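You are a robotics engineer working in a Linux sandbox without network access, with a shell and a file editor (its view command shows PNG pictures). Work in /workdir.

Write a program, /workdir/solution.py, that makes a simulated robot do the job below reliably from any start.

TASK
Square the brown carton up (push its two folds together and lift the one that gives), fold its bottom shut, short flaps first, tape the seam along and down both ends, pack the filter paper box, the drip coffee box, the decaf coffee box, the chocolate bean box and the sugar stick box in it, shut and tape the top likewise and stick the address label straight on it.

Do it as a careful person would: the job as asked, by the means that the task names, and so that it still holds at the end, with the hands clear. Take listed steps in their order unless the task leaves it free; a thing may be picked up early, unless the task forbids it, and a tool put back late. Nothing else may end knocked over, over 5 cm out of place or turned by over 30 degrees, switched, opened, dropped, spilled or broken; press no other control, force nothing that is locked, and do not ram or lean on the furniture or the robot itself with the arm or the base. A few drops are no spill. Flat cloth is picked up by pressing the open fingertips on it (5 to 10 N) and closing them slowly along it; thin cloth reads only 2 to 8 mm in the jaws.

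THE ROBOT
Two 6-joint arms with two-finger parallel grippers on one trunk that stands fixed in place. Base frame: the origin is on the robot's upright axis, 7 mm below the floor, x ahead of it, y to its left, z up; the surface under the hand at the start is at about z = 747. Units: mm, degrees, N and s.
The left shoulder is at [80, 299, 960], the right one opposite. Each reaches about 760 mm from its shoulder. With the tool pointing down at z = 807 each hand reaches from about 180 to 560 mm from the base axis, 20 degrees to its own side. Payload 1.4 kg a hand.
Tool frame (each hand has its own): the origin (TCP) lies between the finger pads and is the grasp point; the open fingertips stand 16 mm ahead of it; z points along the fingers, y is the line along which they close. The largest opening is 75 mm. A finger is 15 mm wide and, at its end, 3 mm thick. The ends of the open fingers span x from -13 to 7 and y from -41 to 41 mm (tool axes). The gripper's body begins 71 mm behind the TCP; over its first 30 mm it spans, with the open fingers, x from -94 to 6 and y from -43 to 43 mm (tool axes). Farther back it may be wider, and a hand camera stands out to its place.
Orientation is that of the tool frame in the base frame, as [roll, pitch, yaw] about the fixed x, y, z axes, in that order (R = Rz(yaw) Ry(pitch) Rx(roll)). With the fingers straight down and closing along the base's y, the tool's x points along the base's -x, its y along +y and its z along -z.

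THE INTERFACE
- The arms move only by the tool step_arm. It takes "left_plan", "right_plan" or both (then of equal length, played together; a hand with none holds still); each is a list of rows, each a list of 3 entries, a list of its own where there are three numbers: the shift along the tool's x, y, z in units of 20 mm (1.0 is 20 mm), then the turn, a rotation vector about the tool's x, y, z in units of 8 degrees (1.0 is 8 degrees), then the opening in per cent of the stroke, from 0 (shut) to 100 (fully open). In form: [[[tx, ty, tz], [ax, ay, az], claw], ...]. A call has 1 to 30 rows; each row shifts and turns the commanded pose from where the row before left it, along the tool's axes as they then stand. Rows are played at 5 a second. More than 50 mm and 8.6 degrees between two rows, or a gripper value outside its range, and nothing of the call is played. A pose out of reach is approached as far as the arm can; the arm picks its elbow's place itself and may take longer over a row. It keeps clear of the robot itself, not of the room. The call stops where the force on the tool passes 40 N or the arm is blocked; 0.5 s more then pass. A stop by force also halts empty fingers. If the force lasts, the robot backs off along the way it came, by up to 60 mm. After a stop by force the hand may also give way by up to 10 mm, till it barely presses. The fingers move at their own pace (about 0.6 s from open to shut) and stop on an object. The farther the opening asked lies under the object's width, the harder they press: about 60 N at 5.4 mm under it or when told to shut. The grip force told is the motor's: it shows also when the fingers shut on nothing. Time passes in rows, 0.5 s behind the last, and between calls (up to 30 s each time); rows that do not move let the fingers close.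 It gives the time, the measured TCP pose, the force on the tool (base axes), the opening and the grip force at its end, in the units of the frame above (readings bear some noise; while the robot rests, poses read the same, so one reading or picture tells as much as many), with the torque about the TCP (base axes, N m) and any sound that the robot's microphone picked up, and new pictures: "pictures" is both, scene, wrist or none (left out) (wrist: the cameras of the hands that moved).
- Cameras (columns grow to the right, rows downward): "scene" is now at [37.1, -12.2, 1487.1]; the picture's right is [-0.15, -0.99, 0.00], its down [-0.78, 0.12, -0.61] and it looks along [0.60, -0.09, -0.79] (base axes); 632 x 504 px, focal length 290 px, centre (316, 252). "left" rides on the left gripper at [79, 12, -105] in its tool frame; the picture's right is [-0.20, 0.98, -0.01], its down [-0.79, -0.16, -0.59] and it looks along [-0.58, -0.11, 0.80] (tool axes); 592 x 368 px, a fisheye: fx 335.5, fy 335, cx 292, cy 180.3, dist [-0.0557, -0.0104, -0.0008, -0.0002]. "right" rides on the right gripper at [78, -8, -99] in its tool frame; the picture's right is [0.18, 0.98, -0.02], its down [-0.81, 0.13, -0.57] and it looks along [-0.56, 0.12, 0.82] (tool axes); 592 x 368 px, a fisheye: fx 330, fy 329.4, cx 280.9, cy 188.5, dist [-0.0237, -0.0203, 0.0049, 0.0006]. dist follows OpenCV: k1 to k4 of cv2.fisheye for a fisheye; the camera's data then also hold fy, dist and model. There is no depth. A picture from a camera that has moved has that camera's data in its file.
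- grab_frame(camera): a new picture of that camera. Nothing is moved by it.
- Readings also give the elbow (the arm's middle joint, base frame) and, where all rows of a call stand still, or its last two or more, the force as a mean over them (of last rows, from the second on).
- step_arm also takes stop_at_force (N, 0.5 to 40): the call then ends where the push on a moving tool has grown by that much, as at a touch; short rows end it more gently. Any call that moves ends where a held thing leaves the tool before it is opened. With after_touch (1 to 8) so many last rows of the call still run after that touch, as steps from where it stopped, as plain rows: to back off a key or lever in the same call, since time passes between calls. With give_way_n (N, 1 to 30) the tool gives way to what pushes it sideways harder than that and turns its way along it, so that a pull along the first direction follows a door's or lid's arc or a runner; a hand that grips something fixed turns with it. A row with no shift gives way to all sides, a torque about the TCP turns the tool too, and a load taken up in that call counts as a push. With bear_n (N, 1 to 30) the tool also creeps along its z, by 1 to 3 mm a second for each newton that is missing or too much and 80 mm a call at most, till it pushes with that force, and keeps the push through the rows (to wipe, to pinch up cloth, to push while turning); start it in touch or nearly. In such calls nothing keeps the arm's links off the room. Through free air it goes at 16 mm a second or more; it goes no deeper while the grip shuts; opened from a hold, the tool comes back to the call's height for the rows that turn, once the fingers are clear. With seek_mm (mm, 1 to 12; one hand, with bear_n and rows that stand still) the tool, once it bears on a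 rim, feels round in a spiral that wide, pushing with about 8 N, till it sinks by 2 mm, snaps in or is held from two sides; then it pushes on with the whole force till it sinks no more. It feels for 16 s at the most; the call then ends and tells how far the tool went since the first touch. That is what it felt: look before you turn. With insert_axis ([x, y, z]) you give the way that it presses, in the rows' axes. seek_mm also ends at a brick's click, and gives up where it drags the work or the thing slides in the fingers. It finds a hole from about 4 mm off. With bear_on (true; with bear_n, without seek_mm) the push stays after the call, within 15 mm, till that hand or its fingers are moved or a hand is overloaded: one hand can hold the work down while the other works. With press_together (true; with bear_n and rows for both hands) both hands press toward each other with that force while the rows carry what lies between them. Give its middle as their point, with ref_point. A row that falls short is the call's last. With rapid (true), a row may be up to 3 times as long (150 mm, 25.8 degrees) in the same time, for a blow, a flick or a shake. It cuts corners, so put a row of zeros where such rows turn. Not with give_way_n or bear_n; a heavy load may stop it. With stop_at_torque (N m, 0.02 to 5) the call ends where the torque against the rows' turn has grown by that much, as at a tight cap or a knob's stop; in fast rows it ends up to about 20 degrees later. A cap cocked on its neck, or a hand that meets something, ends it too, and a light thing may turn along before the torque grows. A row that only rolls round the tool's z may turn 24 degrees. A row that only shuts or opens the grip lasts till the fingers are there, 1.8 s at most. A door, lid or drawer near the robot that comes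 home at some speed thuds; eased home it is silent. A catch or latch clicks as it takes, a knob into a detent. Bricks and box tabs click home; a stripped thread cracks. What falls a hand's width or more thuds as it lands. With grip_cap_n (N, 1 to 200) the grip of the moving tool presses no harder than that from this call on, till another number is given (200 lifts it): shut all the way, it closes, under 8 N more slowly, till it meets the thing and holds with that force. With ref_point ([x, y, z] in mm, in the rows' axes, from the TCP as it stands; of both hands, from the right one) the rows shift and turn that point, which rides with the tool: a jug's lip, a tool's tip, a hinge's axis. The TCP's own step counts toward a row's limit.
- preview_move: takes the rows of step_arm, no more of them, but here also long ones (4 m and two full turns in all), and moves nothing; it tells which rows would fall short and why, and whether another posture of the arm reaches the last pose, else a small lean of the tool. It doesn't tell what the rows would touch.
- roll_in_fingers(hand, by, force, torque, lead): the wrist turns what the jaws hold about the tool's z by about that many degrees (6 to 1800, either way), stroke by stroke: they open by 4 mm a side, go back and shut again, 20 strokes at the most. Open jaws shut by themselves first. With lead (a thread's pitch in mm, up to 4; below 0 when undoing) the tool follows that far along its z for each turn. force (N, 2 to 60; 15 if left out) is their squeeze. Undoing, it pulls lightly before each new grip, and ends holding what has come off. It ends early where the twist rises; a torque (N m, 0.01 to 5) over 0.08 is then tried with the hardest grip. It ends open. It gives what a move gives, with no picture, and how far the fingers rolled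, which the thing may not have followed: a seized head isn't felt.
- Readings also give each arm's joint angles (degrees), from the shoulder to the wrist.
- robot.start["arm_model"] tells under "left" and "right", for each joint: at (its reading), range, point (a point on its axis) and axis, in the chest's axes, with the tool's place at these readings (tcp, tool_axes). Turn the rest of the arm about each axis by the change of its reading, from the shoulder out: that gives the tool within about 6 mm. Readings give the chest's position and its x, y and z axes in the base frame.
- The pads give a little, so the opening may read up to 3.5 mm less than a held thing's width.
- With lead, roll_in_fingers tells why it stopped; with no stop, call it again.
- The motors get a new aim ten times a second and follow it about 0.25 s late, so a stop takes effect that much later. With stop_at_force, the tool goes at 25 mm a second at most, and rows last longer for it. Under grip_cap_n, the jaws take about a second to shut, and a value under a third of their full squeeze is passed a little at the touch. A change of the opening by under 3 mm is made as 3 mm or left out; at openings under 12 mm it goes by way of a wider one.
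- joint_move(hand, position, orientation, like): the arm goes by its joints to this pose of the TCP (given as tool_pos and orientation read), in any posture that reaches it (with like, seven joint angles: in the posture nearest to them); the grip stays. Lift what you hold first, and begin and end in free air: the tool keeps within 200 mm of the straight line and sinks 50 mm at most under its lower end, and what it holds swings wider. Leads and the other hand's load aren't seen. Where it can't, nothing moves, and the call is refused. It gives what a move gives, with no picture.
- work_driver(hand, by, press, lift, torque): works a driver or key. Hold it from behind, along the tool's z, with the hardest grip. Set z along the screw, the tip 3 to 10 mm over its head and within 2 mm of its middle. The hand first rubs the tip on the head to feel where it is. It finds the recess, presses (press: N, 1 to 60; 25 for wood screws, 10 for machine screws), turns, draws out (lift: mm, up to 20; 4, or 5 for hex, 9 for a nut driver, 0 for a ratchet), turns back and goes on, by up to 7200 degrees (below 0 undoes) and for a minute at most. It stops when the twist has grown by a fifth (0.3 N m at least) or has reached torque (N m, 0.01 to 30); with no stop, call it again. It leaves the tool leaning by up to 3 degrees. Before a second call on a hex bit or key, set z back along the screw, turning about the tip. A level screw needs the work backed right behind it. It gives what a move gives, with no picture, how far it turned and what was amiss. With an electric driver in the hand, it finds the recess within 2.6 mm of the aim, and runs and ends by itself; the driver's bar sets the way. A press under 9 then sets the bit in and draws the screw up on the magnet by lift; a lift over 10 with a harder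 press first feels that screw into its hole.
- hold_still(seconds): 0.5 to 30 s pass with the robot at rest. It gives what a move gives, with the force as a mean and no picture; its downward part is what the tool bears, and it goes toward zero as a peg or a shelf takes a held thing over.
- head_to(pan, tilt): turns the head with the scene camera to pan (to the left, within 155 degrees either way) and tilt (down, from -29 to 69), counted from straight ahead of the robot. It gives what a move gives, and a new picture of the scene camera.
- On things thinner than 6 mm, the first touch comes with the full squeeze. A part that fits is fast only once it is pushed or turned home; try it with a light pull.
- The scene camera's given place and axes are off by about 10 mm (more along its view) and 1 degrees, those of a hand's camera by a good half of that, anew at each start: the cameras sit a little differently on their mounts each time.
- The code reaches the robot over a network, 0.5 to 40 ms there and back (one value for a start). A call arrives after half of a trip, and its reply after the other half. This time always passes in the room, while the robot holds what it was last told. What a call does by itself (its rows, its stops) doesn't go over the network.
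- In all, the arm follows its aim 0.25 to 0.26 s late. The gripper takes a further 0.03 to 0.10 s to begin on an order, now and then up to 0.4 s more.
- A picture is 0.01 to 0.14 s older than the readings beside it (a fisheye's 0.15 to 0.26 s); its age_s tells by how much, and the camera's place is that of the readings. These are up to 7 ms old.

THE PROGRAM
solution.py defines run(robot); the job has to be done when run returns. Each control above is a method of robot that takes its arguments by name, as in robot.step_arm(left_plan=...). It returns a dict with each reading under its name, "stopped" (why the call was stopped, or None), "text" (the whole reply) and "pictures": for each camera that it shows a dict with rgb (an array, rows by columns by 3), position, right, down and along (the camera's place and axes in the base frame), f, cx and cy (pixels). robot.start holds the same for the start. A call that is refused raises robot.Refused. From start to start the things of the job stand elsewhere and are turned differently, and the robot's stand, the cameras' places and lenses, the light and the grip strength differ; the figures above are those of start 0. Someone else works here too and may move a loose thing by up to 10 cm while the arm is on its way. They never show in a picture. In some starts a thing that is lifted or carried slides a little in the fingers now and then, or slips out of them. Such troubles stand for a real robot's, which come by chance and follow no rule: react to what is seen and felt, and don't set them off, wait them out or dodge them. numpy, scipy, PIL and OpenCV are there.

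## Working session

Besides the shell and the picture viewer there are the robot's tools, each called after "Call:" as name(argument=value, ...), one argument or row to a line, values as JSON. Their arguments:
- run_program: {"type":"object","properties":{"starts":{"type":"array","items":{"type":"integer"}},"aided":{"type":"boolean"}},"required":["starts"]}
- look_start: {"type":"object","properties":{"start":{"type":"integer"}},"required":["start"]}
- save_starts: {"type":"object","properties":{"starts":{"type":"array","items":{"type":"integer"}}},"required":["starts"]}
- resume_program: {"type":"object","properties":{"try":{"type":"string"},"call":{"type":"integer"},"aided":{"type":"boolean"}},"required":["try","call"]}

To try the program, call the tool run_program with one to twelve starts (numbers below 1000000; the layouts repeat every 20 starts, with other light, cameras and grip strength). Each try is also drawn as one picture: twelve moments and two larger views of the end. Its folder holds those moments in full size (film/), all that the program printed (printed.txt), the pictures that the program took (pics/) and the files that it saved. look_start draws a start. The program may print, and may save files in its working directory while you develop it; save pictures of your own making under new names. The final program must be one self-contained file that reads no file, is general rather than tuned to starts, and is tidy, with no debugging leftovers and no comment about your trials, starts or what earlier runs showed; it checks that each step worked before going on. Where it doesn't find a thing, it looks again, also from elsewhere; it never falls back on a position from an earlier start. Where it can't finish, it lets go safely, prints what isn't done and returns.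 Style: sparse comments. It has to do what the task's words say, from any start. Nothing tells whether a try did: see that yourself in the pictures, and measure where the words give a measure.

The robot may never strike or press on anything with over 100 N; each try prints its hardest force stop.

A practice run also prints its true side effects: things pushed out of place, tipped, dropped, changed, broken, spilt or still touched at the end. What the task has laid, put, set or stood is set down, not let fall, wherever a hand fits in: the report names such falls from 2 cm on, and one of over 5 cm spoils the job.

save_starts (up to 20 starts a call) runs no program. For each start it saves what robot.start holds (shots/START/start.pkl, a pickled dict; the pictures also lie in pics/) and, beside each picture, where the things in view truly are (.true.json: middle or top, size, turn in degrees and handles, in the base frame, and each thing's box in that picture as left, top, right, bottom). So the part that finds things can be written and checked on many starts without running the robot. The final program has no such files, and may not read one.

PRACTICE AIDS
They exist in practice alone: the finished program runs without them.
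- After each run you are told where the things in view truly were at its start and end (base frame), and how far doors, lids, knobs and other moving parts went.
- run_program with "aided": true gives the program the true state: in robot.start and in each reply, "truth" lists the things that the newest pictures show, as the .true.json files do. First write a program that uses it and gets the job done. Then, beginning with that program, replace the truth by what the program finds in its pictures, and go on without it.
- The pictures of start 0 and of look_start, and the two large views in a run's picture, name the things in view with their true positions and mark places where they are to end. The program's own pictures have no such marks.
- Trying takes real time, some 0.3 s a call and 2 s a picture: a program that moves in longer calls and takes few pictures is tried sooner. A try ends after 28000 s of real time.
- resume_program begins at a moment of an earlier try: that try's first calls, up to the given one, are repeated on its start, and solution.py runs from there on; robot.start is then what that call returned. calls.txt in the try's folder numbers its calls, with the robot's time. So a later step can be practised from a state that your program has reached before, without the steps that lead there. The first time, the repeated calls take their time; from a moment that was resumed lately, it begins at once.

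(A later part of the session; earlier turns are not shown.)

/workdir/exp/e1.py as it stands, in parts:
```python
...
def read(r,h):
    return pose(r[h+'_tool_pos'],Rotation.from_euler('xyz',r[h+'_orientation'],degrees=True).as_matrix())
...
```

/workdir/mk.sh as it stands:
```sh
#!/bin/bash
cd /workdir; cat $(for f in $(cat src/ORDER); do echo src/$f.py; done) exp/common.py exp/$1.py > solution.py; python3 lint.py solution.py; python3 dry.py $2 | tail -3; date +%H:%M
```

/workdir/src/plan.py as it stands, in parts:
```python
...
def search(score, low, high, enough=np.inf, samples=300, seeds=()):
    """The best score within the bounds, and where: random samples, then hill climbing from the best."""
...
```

```bash
cd /workdir && cat tl; for s in 806 810; do awk '{k=substr($4,1,1); if(k==p){n++} else {if(p!="")printf "%s%s ",p,(n>1?n:""); if(k=="j")printf "[%s:%d]",$1,$2; n=1;p=k}} END{print ""}' runs/092_start$s/calls.txt | grep -oE '.{0,50}s[1-9][0-9] .{0,40}'; echo; done; ./mk.sh full 3 | tail -2
```

```text
#!/bin/bash
# tl run start step : compact tape log (last line per stop)
T=1 W=120 ./lg $1 $2 $3 $3 | python3 -c "
import sys,re
o=[];k=None
for l in sys.stdin:
    w=l.split()
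    if l.startswith('> '):
        key=(w[1],w[2],w[13]);s='%s,%s%s:%s %s %s f%s r%s'%(w[1],w[2],'*' if w[13]!='0' else '',w[3],w[4],w[5],w[11],w[15])
        if key==k: n+=1;o[-1]=s+' x%d'%n
        else: o.append(s);n=1
        k=key
    elif 'snap' in l: o.append('SNAP');k=None
    elif 'TROUBLE' in l: o.append(l[8:40].strip()+'\n');k=None
print('|'.join(o))"
0]j s [99:175]j g2 s4 g s2 [109:206]j g s g5 s2 g s11 [131:250]j s5 [137:274]j g s2 g s3 g s9 
8:402]j g2 s2 g s6 [200:426]j s [202:432]j g s3 g s20 [228:481]j s [230:487]j g s2 g s7 [242:5
s [244:515]j g2 s g s9 g2 s9 g2 s [272:560]j s2 g s16 [292:602]j s23 [316:652]j s6 g2 s9 g2 s 
45:705]j g s2 g s8 [358:729]j s [360:734]j g2 s g s11 g2 s9 g2 s [390:780]j s2 g s15 [409:821]
j s21 [431:869]j s5 g2 s9 g2 s [451:906]j s10 [462:926]j g3 s2 g s9 [478:955]j s [480:
15:1037]j g s4 g s6 g s4 [533:1078]j g2 s4 g s7 g s12 [561:1144]j s2 [564:1153]j g2 s4 g s7 g 
1313]j g s2 g s7 [648:1348]j s [650:1353]j g s2 g s46 [701:1434]j s [703:1440]j g s2 g s8 [716
[718:1470]j g2 s g s9 g2 s9 g2 s [746:1513]j s2 g s15 [765:1555]j s18 [784:1596]j s6 g2 s9 g2 
s2 [806:1633]j s10 [817:1652]j g s2 g s8 [830:1677]j s [832
:1681]j g2 s g s10 g2 s7 g2 s [859:1724]j s2 g s20 [883:1769]j s21 [905:1817]j s7 g2 s9 g2 
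s [927:1856]j s10 [938:1875]j g4 s9 g s10 [963:1927]j s4 g2 s12 [982:1970]j s [984

4:177]j g s2 g s3 [112:198]j s [114:203]j g7 s2 g s11 [136:246]j s5 [142:270]j g s2 g s2 g s8 
1:392]j g2 s2 g s8 [205:419]j s [207:424]j g s3 g s19 [232:473]j s [234:478]j g s2 g s7 [246:5
03]j s [248:508]j g2 s g s10 g2 s7 g2 s [275:550]j s2 g s22 [301:600]
j s32 [334:661]j s4 g2 s7 g2 s2 [352:696]j s10 [363:713]j g2 s g s11 g2 s7 g2 s [391:75
6]j s2 g s15 [410:797]j s23 [434:846]j s7 g2 s7 g2 s2 [455:888]j s10
]j g2 s2 g2 s4 g s6 g s4 [522:1028]j g2 s4 g s8 g s12 [551:1094]j s2 [554:1104]j g2 s3 g s5 g 
1282]j g s2 g s7 [640:1316]j s [642:1321]j g s2 g s39 [686:1395]j s [688:1402]j g s2 g s8 [701
:1426]j s [703:1430]j g2 s g s10 g2 s8 g2 s [731:1473]j s2 g s15 [750:151
3]j s30 [781:1569]j s7 g2 s7 g2 s2 [802:1610]j s
9 [812:1627]j g4 s13 g s11 [842:1690]j s g2 s12 [858:1732]j s [860:1738]j g2 s5 [868:176

dry ok
20:41
```

Call:
run_program(
  starts=[806,810,707],
  aided=true,
)

```text
start 806: the program ran to its end; ended at 1586 s after 877 calls; force stops 0; side effects: none; picture: runs/094_start806/film.png
truly, at the start (base frame, mm): filter paper box middle [714.0, 453.0, 747.0], turned 68.0 degrees; brown carton inside top [423.0, 169.0, 811.0], turned -81.0 degrees; drip coffee box middle [353.0, 403.0, 753.0], turned 71.0 degrees; decaf coffee box middle [588.0, 429.0, 753.0], turned 80.0 degrees; chocolate bean box middle [659.0, 97.0, 750.0], turned -75.0 degrees; sugar stick box middle [469.0, 498.0, 748.0], turned -88.0 degrees; address label middle [425.0, -294.0, 808.0], turned -118.0 degrees; label feeder middle [455.0, -309.0, 770.0], turned -118.0 degrees; brown carton left bottom flap middle [377.0, 198.0, 741.0], turned to 0.0 degrees (shut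 90.0, open 0.0); brown carton front bottom flap middle [379.0, 163.0, 734.0], turned to 0.0 degrees (shut 90.0, open 0.0); roast sample tin middle [429.0, -624.0, 764.0], turned -91.0 degrees; brown carton left wall middle [461.0, 211.0, 741.0], turned to 2.0 degrees (shut 90.0, open 0.0); red tape gun middle [499.0, -134.0, 762.0], turned -10.0 degrees; riser knob middle [519.0, -621.0, 742.0], turned -91.0 degrees; roast sample tin middle [428.0, -699.0, 764.0], turned -91.0 degrees; brown carton left top flap middle [545.0, 223.0, 741.0], turned to 0.0 degrees (shut 90.0, open 0.0)
truly, at the end (base frame, mm): brown carton middle [566.0, 99.0, 785.0], turned -93.0 degrees; roast sample tin middle [429.0, -624.0, 764.0], turned -91.0 degrees; label feeder middle [455.0, -309.0, 770.0], turned -118.0 degrees; roast sample tin middle [428.0, -699.0, 764.0], turned -91.0 degrees; riser knob middle [519.0, -621.0, 742.0], turned -91.0 degrees; roast sample tin middle [427.0, -774.0, 764.0], turned -91.0 degrees; brown carton left wall middle [495.0, 216.0, 785.0], turned to 91.1 degrees (shut 90.0, open 0.0); brown carton left top flap middle [493.0, 178.0, 832.0], turned to 90.0 degrees (shut 90.0, open 0.0)
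truly, parts that move: brown carton left bottom flap turns from 90 (shut) to 0 (open) degrees: 0 at the start, 0 to 165.4 on the way, 89.7 at the end; brown carton front bottom flap turns from 90 (shut) to 0 (open) degrees: 0 at the start, -4.6 to 90.6 on the way, 90.1 at the end; brown carton left wall turns from 90 (shut) to 0 (open) degrees: 2 at the start, 2 to 135 on the way, 91.1 at the end; brown carton left top flap turns from 90 (shut) to 0 (open) degrees: 0 at the start, 0 to 110.1 on the way, 90 at the end; brown carton right bottom flap turns from 90 (shut) to 0 (open) degrees: -0 at the start, -0 to 168.9 on the way, 89.8 at the end; brown carton front top flap turns from 90 (shut) to 0 (open) degrees: 0 at the start, -0.2 to 90.3 on the way, 90.2 at the end; brown carton back bottom flap turns from 90 (shut) to 0 (open) degrees: 0 at the start, -1.4 to 90.6 on the way, 90.1 at the end; brown carton back wall turns from 90 (shut) to 0 (open) degrees: 178 at the start, 45 to 178 on the way, 88.9 at the end

start 810: the program ran to its end; ended at 1792 s after 1016 calls; force stops 0; side effects: none; picture: runs/094_start810/film.png
truly, at the start (base frame, mm): brown carton middle [391.0, 27.0, 740.0], turned -94.0 degrees; filter paper box middle [277.0, 240.0, 752.0], turned 21.0 degrees; brown carton inside top [347.0, 30.0, 817.0], turned -94.0 degrees; drip coffee box middle [318.0, 398.0, 758.0], turned 101.0 degrees; decaf coffee box middle [520.0, 273.0, 758.0], turned -7.0 degrees; chocolate bean box middle [475.0, 165.0, 755.0], turned -22.0 degrees; sugar stick box middle [514.0, 363.0, 753.0], turned 55.0 degrees; address label middle [320.0, -512.0, 813.0], turned -88.0 degrees; label feeder middle [353.0, -510.0, 776.0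], turned -88.0 degrees; red tape gun middle [348.0, -298.0, 767.0], turned -3.0 degrees; slate coaster middle [395.0, 657.0, 742.0], turned -47.0 degrees; brown carton right bottom flap middle [293.0, -151.0, 743.0], turned to -0.0 degrees (shut 90.0, open 0.0); brown carton right wall middle [377.0, -158.0, 743.0], turned to 2.0 degrees (shut 90.0, open 0.0); brown carton back bottom flap middle [291.0, -116.0, 749.0], turned to 0.0 degrees (shut 90.0, open 0.0); size sign middle [567.0, 644.0, 773.0], turned -78.0 degrees; brown carton back wall middle [380.0, -123.0, 749.0], turned to 178.0 degrees (shut 90.0, open 0.0)
truly, at the end (base frame, mm): brown carton middle [565.0, 95.0, 791.0], turned -94.0 degrees; address label middle [460.0, 97.0, 843.0], turned -4.0 degrees; label feeder middle [353.0, -510.0, 776.0], turned -88.0 degrees; slate coaster middle [395.0, 657.0, 742.0], turned -47.0 degrees; red tape gun middle [385.0, -298.0, 767.0], turned -1.0 degrees; roast sample tin middle [231.0, -794.0, 769.0], turned -96.0 degrees; riser knob middle [321.0, -800.0, 747.0], turned -96.0 degrees; brown carton left wall middle [496.0, 213.0, 791.0], turned to 91.1 degrees (shut 90.0, open 0.0); roast sample tin middle [223.0, -869.0, 769.0], turned -96.0 degrees; brown carton left top flap middle [492.0, 175.0, 837.0], turned to 90.0 degrees (shut 90.0, open 0.0)
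truly, parts that move: brown carton right bottom flap turns from 90 (shut) to 0 (open) degrees: -0 at the start, -0 to 168.3 on the way, 89.8 at the end; brown carton right wall turns from 90 (shut) to 0 (open) degrees: 2 at the start, 2 to 135 on the way, 91.1 at the end; brown carton back bottom flap turns from 90 (shut) to 0 (open) degrees: 0 at the start, -1.4 to 90.6 on the way, 90 at the end; brown carton back wall turns from 90 (shut) to 0 (open) degrees: 178 at the start, 45 to 178 on the way, 88.9 at the end; brown carton back top flap turns from 90 (shut) to 0 (open) degrees: 0 at the start, 0 to 90.3 on the way, 90.3 at the end; brown carton left bottom flap turns from 90 (shut) to 0 (open) degrees: 0 at the start, 0 to 164.2 on the way, 90 at the end; brown carton left wall turns from 90 (shut) to 0 (open) degrees: 2 at the start, 2 to 135 on the way, 91.1 at the end; brown carton front bottom flap turns from 90 (shut) to 0 (open) degrees: 0 at the start, -5.3 to 90.6 on the way, 90.1 at the end
Trouble: the tape gun's roller has lost its way on the carton.
Trouble: stopped in row 5 (left hand): the held thing left the tool; the commanded pose is now the measured one.

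start 707: the program ran to its end; ended at 1627 s after 927 calls; force stops 0; side effects: none; picture: runs/094_start707/film.png
truly, at the start (base frame, mm): filter paper box middle [532.0, 443.0, 761.0], turned 11.0 degrees; brown carton inside top [494.0, 94.0, 826.0], turned -117.0 degrees; drip coffee box middle [362.0, 181.0, 767.0], turned 91.0 degrees; decaf coffee box middle [548.0, 301.0, 767.0], turned -42.0 degrees; chocolate bean box middle [418.0, 423.0, 764.0], turned -76.0 degrees; sugar stick box middle [717.0, 412.0, 762.0], turned -6.0 degrees; address label middle [416.0, -454.0, 822.0], turned -100.0 degrees; brown carton right bottom flap middle [373.0, -52.0, 752.0], turned to -0.0 degrees (shut 90.0, open 0.0); brown carton back bottom flap middle [386.0, -19.0, 758.0], turned to 0.0 degrees (shut 90.0, open 0.0); brown carton back wall middle [465.0, -60.0, 758.0], turned to 178.0 degrees (shut 90.0, open 0.0); brown carton front bottom flap middle [454.0, 114.0, 749.0], turned to 0.0 degrees (shut 90.0, open 0.0); brown carton back top flap middle [543.0, -101.0, 758.0], turned to 0.0 degrees (shut 90.0, open 0.0); brown carton left bottom flap middle [474.0, 143.0, 756.0], turned to 0.0 degrees (shut 90.0, open 0.0); brown carton left wall middle [549.0, 104.0, 756.0], turned to 2.0 degrees (shut 90.0, open 0.0); slate coaster middle [483.0, 689.0, 751.0], turned 25.0 degrees; brown carton left top flap middle [625.0, 65.0, 756.0], turned to 0.0 degrees (shut 90.0, open 0.0)
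truly, at the end (base frame, mm): brown carton middle [564.0, 101.0, 800.0], turned -92.0 degrees; address label middle [461.0, 101.0, 852.0], turned -2.0 degrees; label feeder middle [448.0, -460.0, 785.0], turned -100.0 degrees; slate coaster middle [483.0, 689.0, 751.0], turned 25.0 degrees; brown carton left wall middle [492.0, 218.0, 800.0], turned to 91.2 degrees (shut 90.0, open 0.0); brown carton left top flap middle [489.0, 179.0, 847.0], turned to 89.9 degrees (shut 90.0, open 0.0); roast sample tin middle [479.0, -760.0, 778.0], turned -90.0 degrees
truly, parts that move: brown carton right bottom flap turns from 90 (shut) to 0 (open) degrees: -0 at the start, -0 to 168.6 on the way, 89.7 at the end; brown carton back bottom flap turns from 90 (shut) to 0 (open) degrees: 0 at the start, -1.8 to 90.8 on the way, 90 at the end; brown carton back wall turns from 90 (shut) to 0 (open) degrees: 178 at the start, 45 to 178 on the way, 88.8 at the end; brown carton front bottom flap turns from 90 (shut) to 0 (open) degrees: 0 at the start, -4.1 to 90.7 on the way, 90 at the end; brown carton back top flap turns from 90 (shut) to 0 (open) degrees: 0 at the start, 0 to 90.3 on the way, 90.2 at the end; brown carton left bottom flap turns from 90 (shut) to 0 (open) degrees: 0 at the start, 0 to 164.8 on the way, 89.9 at the end; brown carton left wall turns from 90 (shut) to 0 (open) degrees: 2 at the start, 2 to 114 on the way, 91.2 at the end; brown carton left top flap turns from 90 (shut) to 0 (open) degrees: 0 at the start, 0 to 110.7 on the way, 89.9 at the end
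Trouble: the filter paper box is not where it was.
```

```bash
cd /workdir && T=1 W=170 ./lg 094 810 5 5 | sed -n '3,75p'; python3 evt.py 094 | tail -7
```

```text
moved t=479 l[475 233 902] e[-2 -2 -1] F[-1 4 0] o0 r[472 -24 905] e[3 0 3] F[2 -5 0] o0 C[407 104 865] y-94 t90 bbf=52 bw=88 fbf=52 lbf=98 rbf=100 
>let go t=482 l[479 256 902] e[0 0 -1] F[-2 -2 0] o0 r[467 -46 899] e[-1 -1 -2] F[0 1 -1] o0 C[408 104 865] y-95 t90 bbf=52 bw=88 fbf=52 lbf=98 rbf=100 
carton@281 1 [481 98] -4 off [3 -6] 2 shear 0 [90 55] err [-3 4] 1
 gun [352 -297 768] -2 [0 0 1] right -3 0
 gun hover [-3 -1 0]
 held [3.2 -2.2 1.2 -1.9 -2 -1.4] 0.97
 held [-2.2 -1.1 1.6 -1.9 1.1 -3.5] 0.98
steady 42 85-2 [5.4 -28.5 -45.9 39.8 38.8 15.6]
held t=547 l[498 268 1078] e[1 -2 -1] F[-2 0 -4] o22 r[473 44 923] e[-11 -2 -7] F[0 1 18] o48 C[408 104 865] y-95 t90 bbf=90 bw=88 fbf=91 lbf=98 rbf=100 
> -134 -52 1 3 2 d 0.0 0.0 0.0 f 0 p 0 r 0
> -126 -52 8 2 2 d 0.0 0.0 0.0 f 0 p 4.5 r 0
> -126 -52 1 2 2 d 0.0 0.0 0.0 f 8 p 4.5 r 0
> -126 -33 0 1 -1 d 0.0 0.0 0.0 f 9 p 4.5 r 1
> -126 -12 0 1 -1 d 0.0 0.0 0.0 f 10 p 4.5 r 2
> -128 -5 -3 4 4 d 0.0 0.0 0.0 f 0 p 0 r 0
> -126 20 1 3 4 d 0.0 0.0 0.0 f 0 p 0 r 0
> -82 20 1 3 0 d 0.0 0.0 0.0 f 0 p 0 r 0
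> -92 12 4 1 -1 d 0.0 0.0 0.0 f 0 p -7.5 r 1
> -72 12 -11 1 0 d 0.0 0.0 0.0 f -1 p -7.5 r 1
> -72 12 -10 1 0 d 0.7 -0.4 0.0 f -1 p -7.5 r 1
> -50 12 -6 1 0 d 0.7 -0.4 0.0 f -1 p -7.5 r 2
> -45 12 -3 2 0 d 0.7 -0.4 0.0 f -1 p -7.5 r 2
> -15 12 -1 1 -1 d 0.7 -0.4 0.0 f -1 p -7.5 r 3
> 20 12 1 1 -1 d 0.7 -0.4 0.0 f -2 p -7.5 r 4
> 35 12 -1 1 -1 d 0.7 -0.4 0.0 f -3 p -7.5 r 5
> 70 12 -2 -1 0 d 0.7 -0.4 0.0 f -4 p -7.5 r 6
> 107 12 -2 0 0 d 0.7 -0.4 0.0 f -4 p -7.5 r 7
> 97 20 7 0 2 d 0.7 -0.4 -0.0 f 0 p 0 r 7
> 102 20 3 -1 3 d 0.7 -0.4 -0.0 f 0 p 0 r 7
> 132 16 3 0 2 d 0.7 -0.4 0.0 f 0 p 0 r 7
> 132 -14 2 -2 2 d 0.7 -0.4 -0.0 f 0 p 0 r 7
> 126 -15 -4 -6 -1 d 0.0 -0.4 -0.0 f 0 p -4.5 r 7
> 126 -15 0 0 4 d 0.0 0.3 0.1 f -4 p -4.5 r 8
> 126 -35 -5 2 30 d 0.0 0.3 0.1 f -5 p -4.5 r 8
> 126 -35 -1 5 28 d 0.0 0.1 -1.1 f -10 p -4.5 r 8
> 126 -35 0 5 27 d 0.0 -0.3 -2.3 f -10 p -4.5 r 8
> 126 -35 0 5 26 d 0.0 -0.7 -3.5 f -11 p -4.5 r 8
> 126 -35 0 5 26 d 0.0 -1.1 -3.9 f -10 p -4.5 r 8
> 126 -35 0 4 26 d 0.0 -1.5 -3.9 f -11 p -4.5 r 8
TROUBLE the tape gun's roller has lost its way on the carton tape_seam:2806 run_tape:2203 lay:2099 lead:2084
 !call 352 heard: snap
 held [-0.3 0 1 0.7 1.5 1] 1.0
 held [3.6 -2.1 0.9 -3.2 -2.2 -2] 0.97
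carton@380 1 [480 134] -4 off [-3 35] -1 shear 0 [90 90] err [-3 4] 1
moved t=691 l[474 232 900] e[-2 -2 -3] F[2 5 -1] o0 r[469 -23 900] e[-1 0 -1] F[0 -5 -1] o0 C[407 105 865] y-96 t90 bbf=90 fbf=90 lbf=98 rbf=100 
>let go t=694 l[480 257 902] e[0 1 0] F[-2 -1 1] o0 r[467 -46 899] e[-1 -1 -2] F[1 1 -1] o0 C[406 104 865] y-96 t90 bbf=90 fbf=90 lbf=98 rbf=100 
carton@397 1 [480 98] -5 off [1 -6] 1 shear 0 [90 90] err [-3 6] 1
 gun [383 -294 768] 0 [0 0 1] right 15 0
 gun hover [-2 -1 0]
 held [-0.4 -1.7 0.4 -1.8 3.3 -1.4] 0.97
 held [-1.2 -0.6 2.4 -1.7 1.9 -2.9] 0.99
steady 43 850 [5.3 -38.3 -43.1 43 37 10]
held t=762 l[500 271 1081] e[1 2 1] F[-1 0 -3] o22 r[470 44 923] e[-10 -2 -7] F[0 0 18] o48 C[406 104 865] y-96 t90 bbf=90 fbf=90 lbf=98 rbf=100 
> -134 -52 -1 2 2 d 0.0 0.0 0.0 f 0 p 0 r 8
> -126 -52 7 2 2 d 0.0 0.0 0.0 f 0 p 4.5 r 8
> -126 -52 1 3 2 d 0.0 0.0 0.0 f 7 p 4.5 r 8
> -126 -33 0 1 0 d 0.0 0.0 0.0 f 8 p 4.5 r 9
> -126 -12 0 1 0 d 0.0 0.0 0.0 f 9 p 4.5 r 10
> -128 -5 -5 4 6 d 0.0 0.0 0.0 f 0 p 0 r 0
> -126 20 0 3 4 d 0.0 0.0 0.0 f 0 p 0 r 0
> -83 20 1 2 1 d 0.0 0.0 0.0 f 0 p 0 r 0
> -93 12 4 1 -1 d 0.0 0.0 0.0 f 0 p -7.5 r 1
> -72 12 -12 1 0 d 0.0 0.0 0.0 f -1 p -7.5 r 1
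> -72 12 -8 1 0 d 0.8 -0.4 0.0 f -1 p -7.5 r 2
> -50 12 -5 0 0 d 0.8 -0.4 0.0 f -1 p -7.5 r 3
> -45 12 -1 1 0 d 0.8 -0.4 0.0 f -1 p -7.5 r 3
> -15 12 0 0 -1 d 0.8 -0.4 0.0 f -1 p -7.5 r 4
> 20 12 1 1 -1 d 0.8 -0.4 0.0 f -2 p -7.5 r 5
> 35 12 1 0 -1 d 0.8 -0.4 0.0 f -3 p -7.5 r 6
> 70 12 -1 0 0 d 0.8 -0.4 0.0 f -4 p -7.5 r 7
> 106 12 0 -1 0 d 0.8 -0.4 0.0 f -4 p -7.5 r 8
> 97 20 7 0 4 d 0.8 -0.4 0.0 f 0 p 0 r 8
> 102 20 3 -2 3 d 0.8 -0.4 -0.0 f 0 p 0 r 8
first wall [(1, 7)]
lid [(1, 7)]
last wall [(1, 7)]
first wall: yaw err+held rx : rips
-2-2:2 -1-1:2 -1-2:2 -1-2:2 +0-3:3 +1-2:5 +1-2:3
last wall: skew-yaw err : rips
-7(-6):3 -5(-4):3 -2(-2):2 +0(0):3 +0(-2):3 +0(0):3
```

```bash
cd /workdir && cat > evw.py <<'EOF'
import sys,glob,re
for d in sorted(sum([glob.glob('runs/%s*'%a) for a in sys.argv[1:]],[])):
    try: L=open(d+'/log.txt').read().split('\n')
    except: continue
    on=False;o=[];f0=fl=None
    for l in L:
        w=l.split()
        if l.startswith('carton@'): m=re.search(r'err \[(.*?)\]',l);err=[int(float(x)) for x in m.group(1).split()] if m else ''
        if l.startswith('  held ['): held=[float(x) for x in re.search(r'\[(.*?)\]',l).group(1).split()]
        if l.startswith('steady'): st=w[2]
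        if l.startswith('> '):
            if w[1]=='-126' and w[2]=='-12': f0=w[11]
            if w[2]=='12': fl=w[11]
            if w[1]=='132' and int(w[2])<0: on=True
            if on and w[2]!='-48': o.append('%s:%s,%s'%(w[2],int(w[3])+int(w[11]),w[5]))
        if on and (l.startswith('wall') or 'TROUBLE' in l): print(d[5:8],d[14:],err,'rz',held[5],'y',held[1],st,'f',f0,fl,' '.join(o[:11]),'T'*('TROUBLE' in l));on=False;o=[]
EOF
python3 evw.py 091 094
```

```text
091 107 [1, 1] rz -1.9 y -0.8 85-2 f 6 -2 -13:3,0 -14:-7,-5 -14:-7,-3 -35:-7,5 -56:-7,6 -14:2,0 -14:-10,-8 -14:-11,-2 -35:-10,7 -35:-11,6 -56:-10,6 
091 107 [3, 5] rz -3.1 y -4.2 85-2 f 6 -2  T
091 107 [0, 1] rz -1.6 y -0.5 85-4 f 4 -3 -12:4,3 -13:-7,-3 -13:-6,-3 -35:-6,6 -35:-6,5 -56:-6,5 
091 125 [-1, 6] rz -2.2 y -1.6 85-2 f 5 -2 -13:4,-4 -13:3,-4 -13:1,-5 -13:0,-2 -14:-8,0 -14:-7,1 -35:-7,10 -35:-7,4 -56:-7,4 
091 125 [-4, 6] rz -2.3 y -0.0 850 f 4 -1 -52:0,6 -52:1,4 -52:1,3 -52:3,2 -52:4,2 -33:3,-6 -12:4,-7 -12:3,-5 -5:-3,1 20:0,1 20:0,-3 
091 126 [-2, 1] rz -1.5 y 0.7 850 f 4 -1 -12:4,3 -13:-7,-2 -13:-7,-2 -35:-7,9 -35:-7,6 -35:-7,0 -56:-7,0 
091 126 [-4, 0] rz -1.9 y 0.3 800 f 6 -2 -52:2,2 -52:5,2 -52:5,2 -33:6,0 -12:6,0 -5:-1,4 20:2,5 20:1,4 12:2,-1 12:-8,0 12:-8,0 
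091 131 [-2, 1] rz -3.0 y -0.2 850 f 7 -4 -13:4,2 -14:-6,-2 -14:-6,0 -35:-5,9 -35:-5,7 -35:-5,0 -56:-5,2 
091 131 [-3, 1] rz -3.1 y 0.6 85-4 f 6 -3 -52:0,1 -52:6,1 -52:7,2 -33:7,0 -12:6,2 -5:-1,4 20:2,4 20:2,2 12:7,-1 12:4,0 12:-13,0 
091 133 [1, 0] rz -3.5 y 1.0 85-2 f 9 0 -14:4,-2 -15:-3,-6 -15:-3,-5 -35:-2,8 -35:-2,4 -56:-2,3 
091 133 [-1, 0] rz -3.1 y 0.9 80-4 f 6 -3 -52:1,3 -52:1,1 -52:5,1 -52:5,2 -33:5,-3 -12:6,-3 -5:-1,1 20:1,2 20:2,1 12:3,-2 12:-11,0 
091 346 [-3, 1] rz -1.9 y -1.8 85-2 f 5 -2 -12:1,-1 -13:-5,-6 -13:-5,-4 -35:-5,9 -35:-5,5 -56:-5,5 
091 346 [-1, 3] rz -1.8 y -2.7 85-2 f 5 -2  T
091 346 [-5, -1] rz -1.6 y -0.7 80-6 f 3 -2 -12:4,5 -12:4,5 -12:3,1 -13:-7,-6 -13:-7,-4 -35:-7,4 -56:-7,5 
091 349 [-1, 1] rz -2.8 y -1.1 850 f 8 -4 -13:4,5 -13:2,0 -14:-6,-6 -14:-6,-4 -35:-6,4 -56:-6,4 
091 349 [-4, 0] rz -2.9 y -1.1 850 f 8 -4 -52:0,1 -52:7,1 -52:8,1 -33:8,1 -12:8,2 -5:0,5 20:1,4 20:1,2 12:5,-1 12:-12,0 12:-9,0 
091 356 [2, -2] rz -2.5 y -2.7 85-2 f 6 1 -13:2,-8 -13:2,-8 -13:-1,-5 -13:-1,-2 -14:-2,0 -35:-1,11 -35:-1,10 -35:-1,0 -56:-1,-1 
091 356 [1, -1] rz -1.2 y -0.0 85-2 f 6 1  T
091 356 [-1, -3] rz -2.2 y -1.1 80-6 f 3 -1 -12:3,-5 -12:3,-4 -12:2,-3 -13:-2,-7 -13:-2,-6 -35:-2,8 -35:-2,7 -35:-1,3 -56:-2,1 
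091 708 [1, 1] rz -3.1 y -1.2 850 f 8 -1 -13:4,-5 -13:1,-5 -13:0,-4 -14:-1,-4 -35:0,5 -56:0,6 -56:0,4 
091 708 [3, 5] rz -2.1 y -0.8 850 f 8 -1  T
091 708 [-2, -1] rz -2.5 y -1.5 85-2 f 5 -3 -13:4,4 -13:3,3 -14:-2,-5 -35:-2,7 -35:-1,4 -56:-1,3 
091 726 [-1, -1] rz -2.6 y -3.1 85-2 f 8 -6 -14:2,0 -15:-7,-7 -15:-6,-3 -35:-6,6 -35:-6,6 -56:-6,6 -56:-6,3 
091 726 [-4, -1] rz -2.6 y -2.8 85-2 f 10 -5 -52:2,2 -52:9,2 -52:10,2 -33:10,-1 -12:10,-1 -5:-1,6 20:2,5 20:3,3 12:1,-2 12:-12,0 12:-14,0 
091 767 [0, 2] rz -2.5 y -2.2 85-2 f 7 -5 -13:6,4 -13:4,0 -14:-8,-7 -14:-7,1 -35:-7,11 -35:-7,7 -35:-7,3 -56:-7,2 
091 767 [-1, 1] rz -2.7 y -1.0 85-4 f 7 -5 -52:0,1 -52:6,1 -52:6,1 -33:8,0 -12:7,-1 -5:-1,4 20:1,4 20:3,1 12:4,-2 12:-12,0 12:-13,0 
094 707 [2, 1] rz -3.1 y 0.5 850 f 6 -3 -13:4,5 -13:2,0 -14:-7,-5 -14:-6,-4 -35:-6,3 -56:-6,8 -56:-6,4 
094 707 [2, 4] rz -1.8 y -2.4 850 f 6 -3  T
094 707 [-1, -1] rz -2.9 y 0.5 85-4 f 5 -4 -13:6,2 -13:4,1 -14:-5,-5 -14:-4,-4 -35:-4,3 -56:-4,3 
094 806 [0, 0] rz -2.5 y -1.8 85-2 f 9 -3 -14:4,3 -14:1,-2 -15:-6,-4 -15:-5,-4 -35:-5,8 -35:-6,7 -35:-5,0 -56:-5,0 
094 806 [-3, -2] rz -2.6 y -1.6 80-6 f 9 -3 -52:0,1 -52:8,0 -52:9,0 -33:9,0 -12:9,1 -5:-2,4 20:1,4 20:3,1 12:3,0 12:-11,0 12:-7,0 
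094 810 [-3, 4] rz -3.5 y -1.1 85-2 f 10 -4 -14:2,2 -15:-4,-1 -15:-4,4 -35:-10,30 -35:-11,28 -35:-10,27 -35:-11,26 -35:-10,26 -35:-11,26 T
094 810 [-3, 6] rz -2.9 y -0.6 850 f 9 -4 -14:2,3 -15:-5,-2 -15:-5,2 -35:-4,10 -35:-4,7 -35:-4,5 -56:-4,3 
094 810 [-2, 4] rz -2.2 y -2.4 850 f 9 -4  T
094 810 [-6, 3] rz -3.2 y -0.7 85-2 f 10 -3 -14:2,-1 -15:-1,-8 -15:-1,-6 -15:-1,-5 -35:-1,9 -35:-1,6 -56:-1,8 -56:-1,4 
```

```bash
cd /workdir; cat src/tape.py
```

```text
GUN_GRIPS = {"right": pose((-47, -18, 0), ry(-15) @ DOWN), "left": pose((-74, -18, 0), ry(-7))}
STEADY = 14.0
MEETING = pose((335, -12, 1190), rz(1) @ ry(14) @ rx(81))


def hold_gun(cell, hand, grip, name="gun"):
    cell.gun_grip = grip
    cell.hold(hand, name, moved(inv(grip), GUN_BALLS), GUN_WEIGHT, apply(inv(grip), GUN_MIDDLE))


def grip_gun(cell, hand, grip):
    cell.settle(hand)
    cell.grip(hand, 0, grip_cap_n=200)
    cell.dry_width = 22 + 7 * abs(grip[2, 1])
    if abs(cell.opening(hand) - 22 - 7 * abs(grip[2, 1])) > 5:
        note('opening', cell.opening(hand))
        cell.grip(hand, np.clip(cell.opening(hand) + 15, 50, STROKE))
        cell.back_off(hand)
        raise Trouble("the %s hand missed the tape gun's handle" % hand)


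def drawn_back(T, by):
    return raised(T, by) if T[2, 2] < -0.8 else T @ pose((0, 0, -by))


def about_handle(angle):
    return pose((0, -18, 0), rx(angle)) @ pose((0, 18, 0))


def gun_ease(cell, hand, G, grip, cant=0):
    """A hand that leans to the side by cant tips the gun so far as it shuts on the handle."""
    balls, solids, T = hand_balls(45), cell.solids("gun", "table"), G @ about_handle(cant) @ grip
    plate = Solids([Block(G @ pose((0, -5, -28)), (96, 58, 3))]).room(moved(T, np.vstack([hand_balls(55), hand_balls(22)])))
    near = min(plate - 3, Solids(cell.blocks["table"]).room(moved(T, balls)), Solids(gun_blocks(G)[1:]).room(moved(T, balls)) + 7)
    return min(15, ease(hand, T, balls, solids), ease(hand, drawn_back(T, 70), balls, solids), 10 + 3 * near) - abs(cant) / 5


def pick_gun(cell, hand, G, grip, cant, name="gun"):
    cell.travel(hand, drawn_back(G @ about_handle(cant) @ grip, 70), 45 + 10 * abs(grip[2, 1]), dwell=1)
    view = cell.look(hand)
    found = find_handle_in(cell, view, G) if cell.gun_out else find_gun_in(cell, view, G)
    there = alike(G, found, 35 if cell.gun_out else 12)
    confirm(cell, "tape gun", G, there)
    note('  gun hover', found is not None and (inv(G) @ found)[:3, 3].round())
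    T = cell.taken_at = within_reach(hand, [A @ about_handle(cant) @ grip for A in (found if there else G, G)])
    cell.move({hand: [within_reach(hand, [drawn_back(T, 45), cell.aim(hand)]), T]}, speed=60)
    grip_gun(cell, hand, grip)
    hold_gun(cell, hand, grip, name)
    cell.gun_out = True
    del cell.blocks["gun"]
    cell.go(hand, best_of([raised(T, z) for z in (100, 70, 40)], lambda A: solve_arm(hand, A)[1], 1), speed=60)


def shift_gun(cell, G):
    """Takes a fallen gun by the upper side of its handle, and lays it flat where a hand can take it in its usual way."""
    upper, others, plans = max((rx(a) for a in range(0, 360, 90)), key=lambda R: G[2, :3] @ R[:, 2]), cell.solids("gun", "table"), []
    outline = np.vstack([b.balls(70) for b in gun_blocks(np.eye(4))])
    low, high = (-110, -65, -1, -32, -35, 260, -450, -200), (-52, 65, 1, 32, 35, 640, 500, 200)

    def grip(v):
        return pose((v[0], -18, 0), upper @ ry(v[1]) @ rz(180 * (v[2] > 0)) @ DOWN)

    def laid(v, flat):
        L = spot(cell, *v[5:]) @ flat @ about_handle(v[4])
        return raised(L, cell.table - moved(L, outline)[:, 2].min())

    for hand, (taker, flat) in itertools.product(HANDS, zip(("right", "left"), GUN_RESTS)):
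        def taking(v):
            return gun_ease(cell, hand, G, grip(v), v[3]) + (v[0] + 52) / 8

        def score(v):
            L, later = laid(v, flat), gun_ease(cell, taker, spot(cell, *v[5:]) @ flat, GUN_GRIPS[taker])
            room = min(others.room(moved(L, outline)) - 20, cell.inland(L[:3, 3]) - 70, 10 - abs(v[4]) / 8)
            return min(room, taking(v), *(gun_ease(cell, hand, raised(L, z), grip(v)) for z in (0, 50))) + (later + taking(v)) / 20

        value, first = search(taking, low[:4], high[:4], 14, 100)
        if value > -5 and upper[:, 2] @ flat[2, :3] > -0.5:
            cant = 20 * np.cross(upper[:, 2], flat[2, :3])[0]
            places = itertools.product((340, 420, 500, 580), range(-350, 400, 100), range(-180, 180, 30))
            value, v = search(score, low, high, 11, 100, [(*first, cant, *place) for place in places])
            note('  gun plan', hand, taker, round(value), v.round())
            plans.append((value, hand, laid(v, flat), v))
    value, hand, L, v = max(plans, key=lambda plan: plan[0], default=[-99] * 4)
    if value < -12:
        raise Trouble("the tape gun lies where no hand can take it")
    pick_gun(cell, hand, G, grip(v), v[3], "fallen gun")
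    set_gun_down(cell, hand, L, 50, 62)


def take_gun(cell):
    """Gets the gun into one of the hands, in that hand's usual way."""
    for _ in range(4):
        cell.rest()
        G = see_gun(cell)
        value, hand, cant = max((gun_ease(cell, h, G, GUN_GRIPS[h], a), h, a) for h in HANDS for a in (0, -10, 10, -20, 20))
        note('  gun', G[:3, 3].round(), round(heading(G)), G[2, :3].round(1), hand, round(value), cant)
        if value > -8:
            return pick_gun(cell, hand, G, GUN_GRIPS[hand], cant)
        shift_gun(cell, G)
    raise Trouble("the tape gun does not come to lie well")


def pass_gun(cell, giver, taker):
    cell.travel(giver, MEETING @ cell.gun_grip, speed=120)
    cell.settle(giver)
    cell.travel(taker, MEETING @ GUN_GRIPS[taker] @ pose((0, 0, -75)), 45)
    G = see_held_gun(cell, giver)
    apart = side(taker) * (inv(G) @ cell.at(giver) - GUN_GRIPS[taker])[0, 3]
    grip = pose((side(taker) * min(0, apart - 23), 0, 0)) @ GUN_GRIPS[taker]
    cell.go(taker, G @ grip @ pose((0, 0, -45)), speed=100)
    cell.go(taker, G @ grip, speed=40)
    grip_gun(cell, taker, grip)
    cell.hold(giver)
    hold_gun(cell, taker, grip)
    cell.move({h: cell.aim(h) for h in HANDS}, dwell=1)
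    cell.grip(giver, 45)
    cell.go(giver, pose(-70 * side(giver) * G[:3, 2]) @ cell.aim(giver), speed=60)
    hold_gun(cell, taker, inv(see_held_gun(cell, taker)) @ cell.at(taker))
    cell.rest(giver)


def set_gun_down(cell, hand, G, height, width):
    T = G @ cell.gun_grip
    cell.travel(hand, raised(T, height), speed=120)
    cell.go(hand, raised(T, 12), speed=60)
    cell.settle(hand)
    cell.move({hand: [T, Goal(T, push=-5 * UP, at=cell.arms[hand].load[1])]}, speed=30, dwell=2)
    cell.hold(hand)
    cell.go(hand, T)
    cell.grip(hand, width)
    cell.blocks["gun"] = gun_blocks(G)
    cell.go(hand, drawn_back(T, 70), speed=80)


def return_gun(cell):
    homes = [cell.gun_home @ pose((x, 0, 0)) for x in (0, 10, 20, 30)]
    set_gun_down(cell, "right", best_of(homes, lambda G: ease("right", G @ cell.gun_grip, PALM, Solids(TRUNK)), 12), 90, 45)
    cell.gun_out = False


class Roller:
    """Leads the tape gun's roller over the carton; s runs along the seam from its middle, z up from the lid."""

    def __init__(self, cell, grip):
        self.cell, self.grip, self.seam = cell, grip, cell.carton.rim @ pose((0, 0, 0), rz(-90))
        self.nose = apply(inv(grip), ROLLER)
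        self.drag, self.found, self.twist = np.zeros((3, 3))
        self.lag = self.aside = self.skew = 0.0

    def point(self, s, z, lean):
        """The wrist sags under the gun without reading so, which draws a low roller toward the robot."""
        return vec(s, self.aside + 7 * math.cos(math.radians(lean)), z)

    def tool(self, s, z, lean):
        R = rotv(self.twist) @ rz(np.interp(lean, (40, 60), (0, self.skew))) @ ry(lean) @ axes((0, 1, 0), x=-UP)
        return self.seam @ pose(self.point(s, z, lean), R) @ pose(-ROLLER) @ self.grip

    def goal(self, s, z, lean, push):
        return Goal(self.tool(s, z, lean), push=self.seam[:3, :3] @ push, at=self.nose)

    def lead(self, s, z, lean, press=(0, 0, 0), within=4):
        """Presses as asked, wherever the board proves to be; the other ways it adds pull till the roller is there."""
        free, T = np.equal(press, 0), self.tool(s, z, lean)
        self.drag[self.drag * press < 0], self.found[free] = 0, 0
        J = jacobian("left", solve_arm("left", T)[0])
        J = self.seam[:3, :3].T @ (J[:3] + np.cross(J[3:].T, T[:3, :3] @ self.nose / 1000).T)
        give, ways = np.linalg.eigh((1000 * J / np.degrees(STIFFNESS) @ J.T)[np.ix_(free, free)])
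        for _ in range(6):
            aim = self.point(s, z, lean) + self.found
            self.drag[~free], self.drag[free] = np.clip(self.drag[~free], -2, 2), ways @ np.clip(self.drag[free] @ ways, -4, 4)
            self.cell.move({"left": self.goal(aim[0], aim[2], lean, press + self.drag)}, speed=40, dwell=1)
            error = aim - apply(inv(self.seam) @ self.cell.at("left"), self.nose)
            note('>', round(s), round(z), *-error.round().astype(int), 'd', *self.drag.round(1), 'f', round(self.found.sum()), 'p', round(np.sum(press), 1), 'r', self.cell.heard.count('rip'))
            self.found[~free] -= error[~free]
            if np.abs(self.found).max() > 24:
                break
            if np.abs(error[free]).max() >= within:
                self.drag[free] += ways @ np.clip(0.8 * error[free] @ ways / (give + 1.5), -1.2, 1.2)
            elif np.abs(error[~free]).sum() < 3:
                return
        if np.abs(error).max() > within + 8 or np.abs(self.found).max() > 24:
            raise Trouble("the tape gun's roller has lost its way on the carton")

    def lay(self, stops, press, back=3, first=0, last=3):
        """Rolls along these stops till the tape is heard to run, with no snap on the stretches from first to last.

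        Half way down a wall the strip from the carton's other end may begin, and a snap there is no fault."""
        heard, stops, press = self.cell.heard, np.array(stops, float), vec(*press)
        way = unit(stops[1, :2] - stops[0, :2])
        for share, aside, twist in ((1, 0, 0), (1.2, 6, -2.5), (1.4, -12, 2.5), (1.5, 6, -2.5)):
            if aside:
                self.aside, self.twist = self.aside + aside, twist * vec(way[0], 0, way[1])
                stops[0, :2] -= back * way
                self.lead(*(stops[0, :2] - 6 * unit(press)[::2]), stops[0, 2], within=7)
            marks = [len(heard)]
            for stop in stops:
                self.lead(*stop, share * press, 6 if abs(stop[0]) > 80 else 10)
                marks.append(len(heard))
            if heard[marks[0]:].count("rip") >= 2 and "snap" not in heard[marks[first]:marks[last]]:
                self.twist = np.zeros(3)
                return
            first = max(first, 1)
        raise Trouble("the tape does not take on the carton")


def steadying_hold(cell, roller):
    """The gun's lean and skew at the last wall, and where the right fingertips can bear on the lid across the left arm."""
    end, balls, options = LONG / 2 + ROLLER_RADIUS, np.vstack([hand_balls(22), moved(inv(roller.grip), GUN_BALLS)]), []

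    def stance(lean, skew):
        roller.skew = skew
        goals = [roller.goal(end + ds, z, lean, (f, 0, 0)) for ds, z, f in ((-21, 14, 0), (5, 14, 0), (0, -14, -5), (3, -52, -5))]
        return min(ease("left", g.T, balls, cell.solids("carton", "gun")) for g in goals), skew, goals

    for lean in range(60, 86, 5):
        value, skew, goals = best_of((stance(lean, skew) for skew in (0, -2, -4, -6)), lambda found: found[0], 15)
        if value > 8:
            real = [arm_balls("left", solve_arm("left", g.T)[0], balls[24:], whole=True) for g in goals]
            told = [cell.told_balls("left", g) for g in goals]
            options.append(((lean, skew), 3 * value, Solids([], np.vstack(real)), Solids([], np.vstack(told))))
    if not options:
        raise Trouble("the left arm cannot tape the carton where it stands")
    rim, fist = cell.carton.rim, hand_balls(0)
    lid = Solids([Block(raised(rim, -50), (WIDE, LONG, 100))])

    def plan(v):
        return options[min(int(v[0]), len(options) - 1)], rim @ tip((v[1], v[2], 0), slant(*v[3:]))

    def score(v):
        (_, value, real, told), T = plan(v)
        q, margin = solve_arm("right", T)
        if margin < 0:
            return margin - 100
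        return min(value, 10 * margin, 10 * lid.room(moved(T, fist[16:])),
                   real.room(arm_balls("right", q, fist, whole=True)) + 15,
                   *(told.room(cell.told_balls("right", Goal(T, push=-f * UP))) for f in (0, STEADY)))

    seeds = [(i + 0.5, -28, -28, 45, tilt, 15) for i in range(len(options)) for tilt in (25, 32, 40)]
    value, v = search(score, (0, -60, -80, -40, 0, -180), (len(options), 60, 90, 140, 70, 180), 50, 1200, seeds)
    note('steady', round(value), '%d%d' % plan(v)[0][0], v)
    if value < 28:
        raise Trouble("the arms cannot tape the carton where it stands")
    return (*plan(v)[0][0], plan(v)[1])


def hold_lid(cell, y, z, width, force=0):
    return Goal(cell.carton.rim @ tip((1 + force / 2.5, y, z), rz(-11) @ ry(-2) @ axes(rx(50) @ -UP, x=(0, -1, 0))), width, -force * UP)


def start_tape(cell, roller):
    """Lays the tape up the first wall and onto the lid, while the right hand holds the flaps shut."""
    end, top = LONG / 2 + ROLLER_RADIUS, ROLLER_RADIUS
    cell.travel("left", roller.tool(-end - 35, -52, 5), speed=120)
    cell.travel("right", hold_lid(cell, -40, 70, 70).T, 70)
    confirm_carton(cell)
    cell.move({"right": [hold_lid(cell, -40, *a) for a in ((40, 70), (25, 62, 8), (15, 55, 11), (3, 48, 18))]},
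              speed=30, dwell=3)
    show(cell, 'held')
    shut = gap(cell.at("right"), cell.aim("right"))[0] < 24
    cell.carton.flaps[cell.carton.turns // 2] = (90, 90) if shut else (60, 25)
    set_carton(cell, cell.carton)
    try:
        if not shut:
            raise Trouble("the long flaps do not go down under the hand")
        for attempt in range(3):
            if attempt:
                roller.lead(-70, top + 12, 16, within=14)
                roller.lead(-end - 10, top + 10, 10, within=8)
            roller.lead(-end - 8, -52, 5)
            roller.lay([(-end, z, 5) for z in (-52, -33, -12)], (4.5, 0, 0), first=2)
            roller.lag = 0.6 * roller.found[0]
            cell.heard.clear()
            roller.lead(-end - 2, -5, 8, within=10)
            roller.lead(-end - 1, top + 8, 12, within=6)
            roller.lead(roller.lag - 88, top + 8, 16, within=14)
            roller.lay([(s, top, 16) for s in (roller.lag - 98, -72, -50)], -7.5 * UP)
            if cell.heard[0] != "snap":
                break
    except Trouble:
        z = apply(inv(roller.seam) @ cell.aim("left"), roller.nose)[2]
        cell.move({"left": [cell.aim("left"), roller.tool(-end - 30, z + 20, 10), roller.tool(-end - 100, z + 60, 10)]}, speed=60)
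        raise
    finally:
        cell.move({"right": [hold_lid(cell, y, z, 48) for y, z in ((-40, 3), (-50, 15), (-110, 45))]}, speed=50)
    cell.rest("right")


def run_tape(cell):
    roller, end, top = Roller(cell, cell.gun_grip), LONG / 2 + ROLLER_RADIUS, ROLLER_RADIUS
    lean, roller.skew, steady = steadying_hold(cell, roller)
    start_tape(cell, roller)
    roller.lay([(s, top, angle) for s, angle in ((-45, 20), (-15, 26), (20, 32))], -7.5 * UP, 15)
    roller.lay([(s, top, 36) for s in (35, 70, 101 + roller.lag)], -7.5 * UP, 15)
    roller.lead(97, top + 8, 40, within=10)
    roller.lead(102, top + 8, lean, within=8)
    cell.travel("right", raised(steady, 20), 0, speed=120)
    cell.move({"right": [steady, Goal(steady, push=-STEADY * UP)]}, speed=30, dwell=2)
    try:
        roller.lead(end + 7, top + 4, lean, within=6)
        roller.lead(end + 7, -11 - roller.lag / 2, lean, within=4)
        roller.lay([(end, z, lean) for z in (-12 - roller.lag / 2, -35, -56)], (-4.5, 0, 0), 0, last=2)
        note(len(cell.heard)); show(cell, 'wall')
        roller.lead(end + 6, -48, lean, within=8)
    finally:
        cell.move({"right": [steady, raised(steady, 20)]}, speed=50)
        cell.rest("right")
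    cell.move({"left": [roller.tool(end + 30, -40, 45), roller.tool(end + 60, -35, 10), roller.tool(end + 110, 0, 10)]},
              speed=60)


def seam_is_taped(cell):
    """Tape is much deeper in colour than the board beside it."""
    rim, view = see_carton(cell).rim, cell.look()
    lines = apply(rim, np.array([[(x, y, 0) for y in range(-96, 97, 6)] for x in (0, -50, 50)]))
    depth = view.sample(lines, np.abs(chroma(view)[0] - view.white[0]))
    return np.mean(depth[0] > 1.7 * np.median(depth[1:])) > 0.95
```

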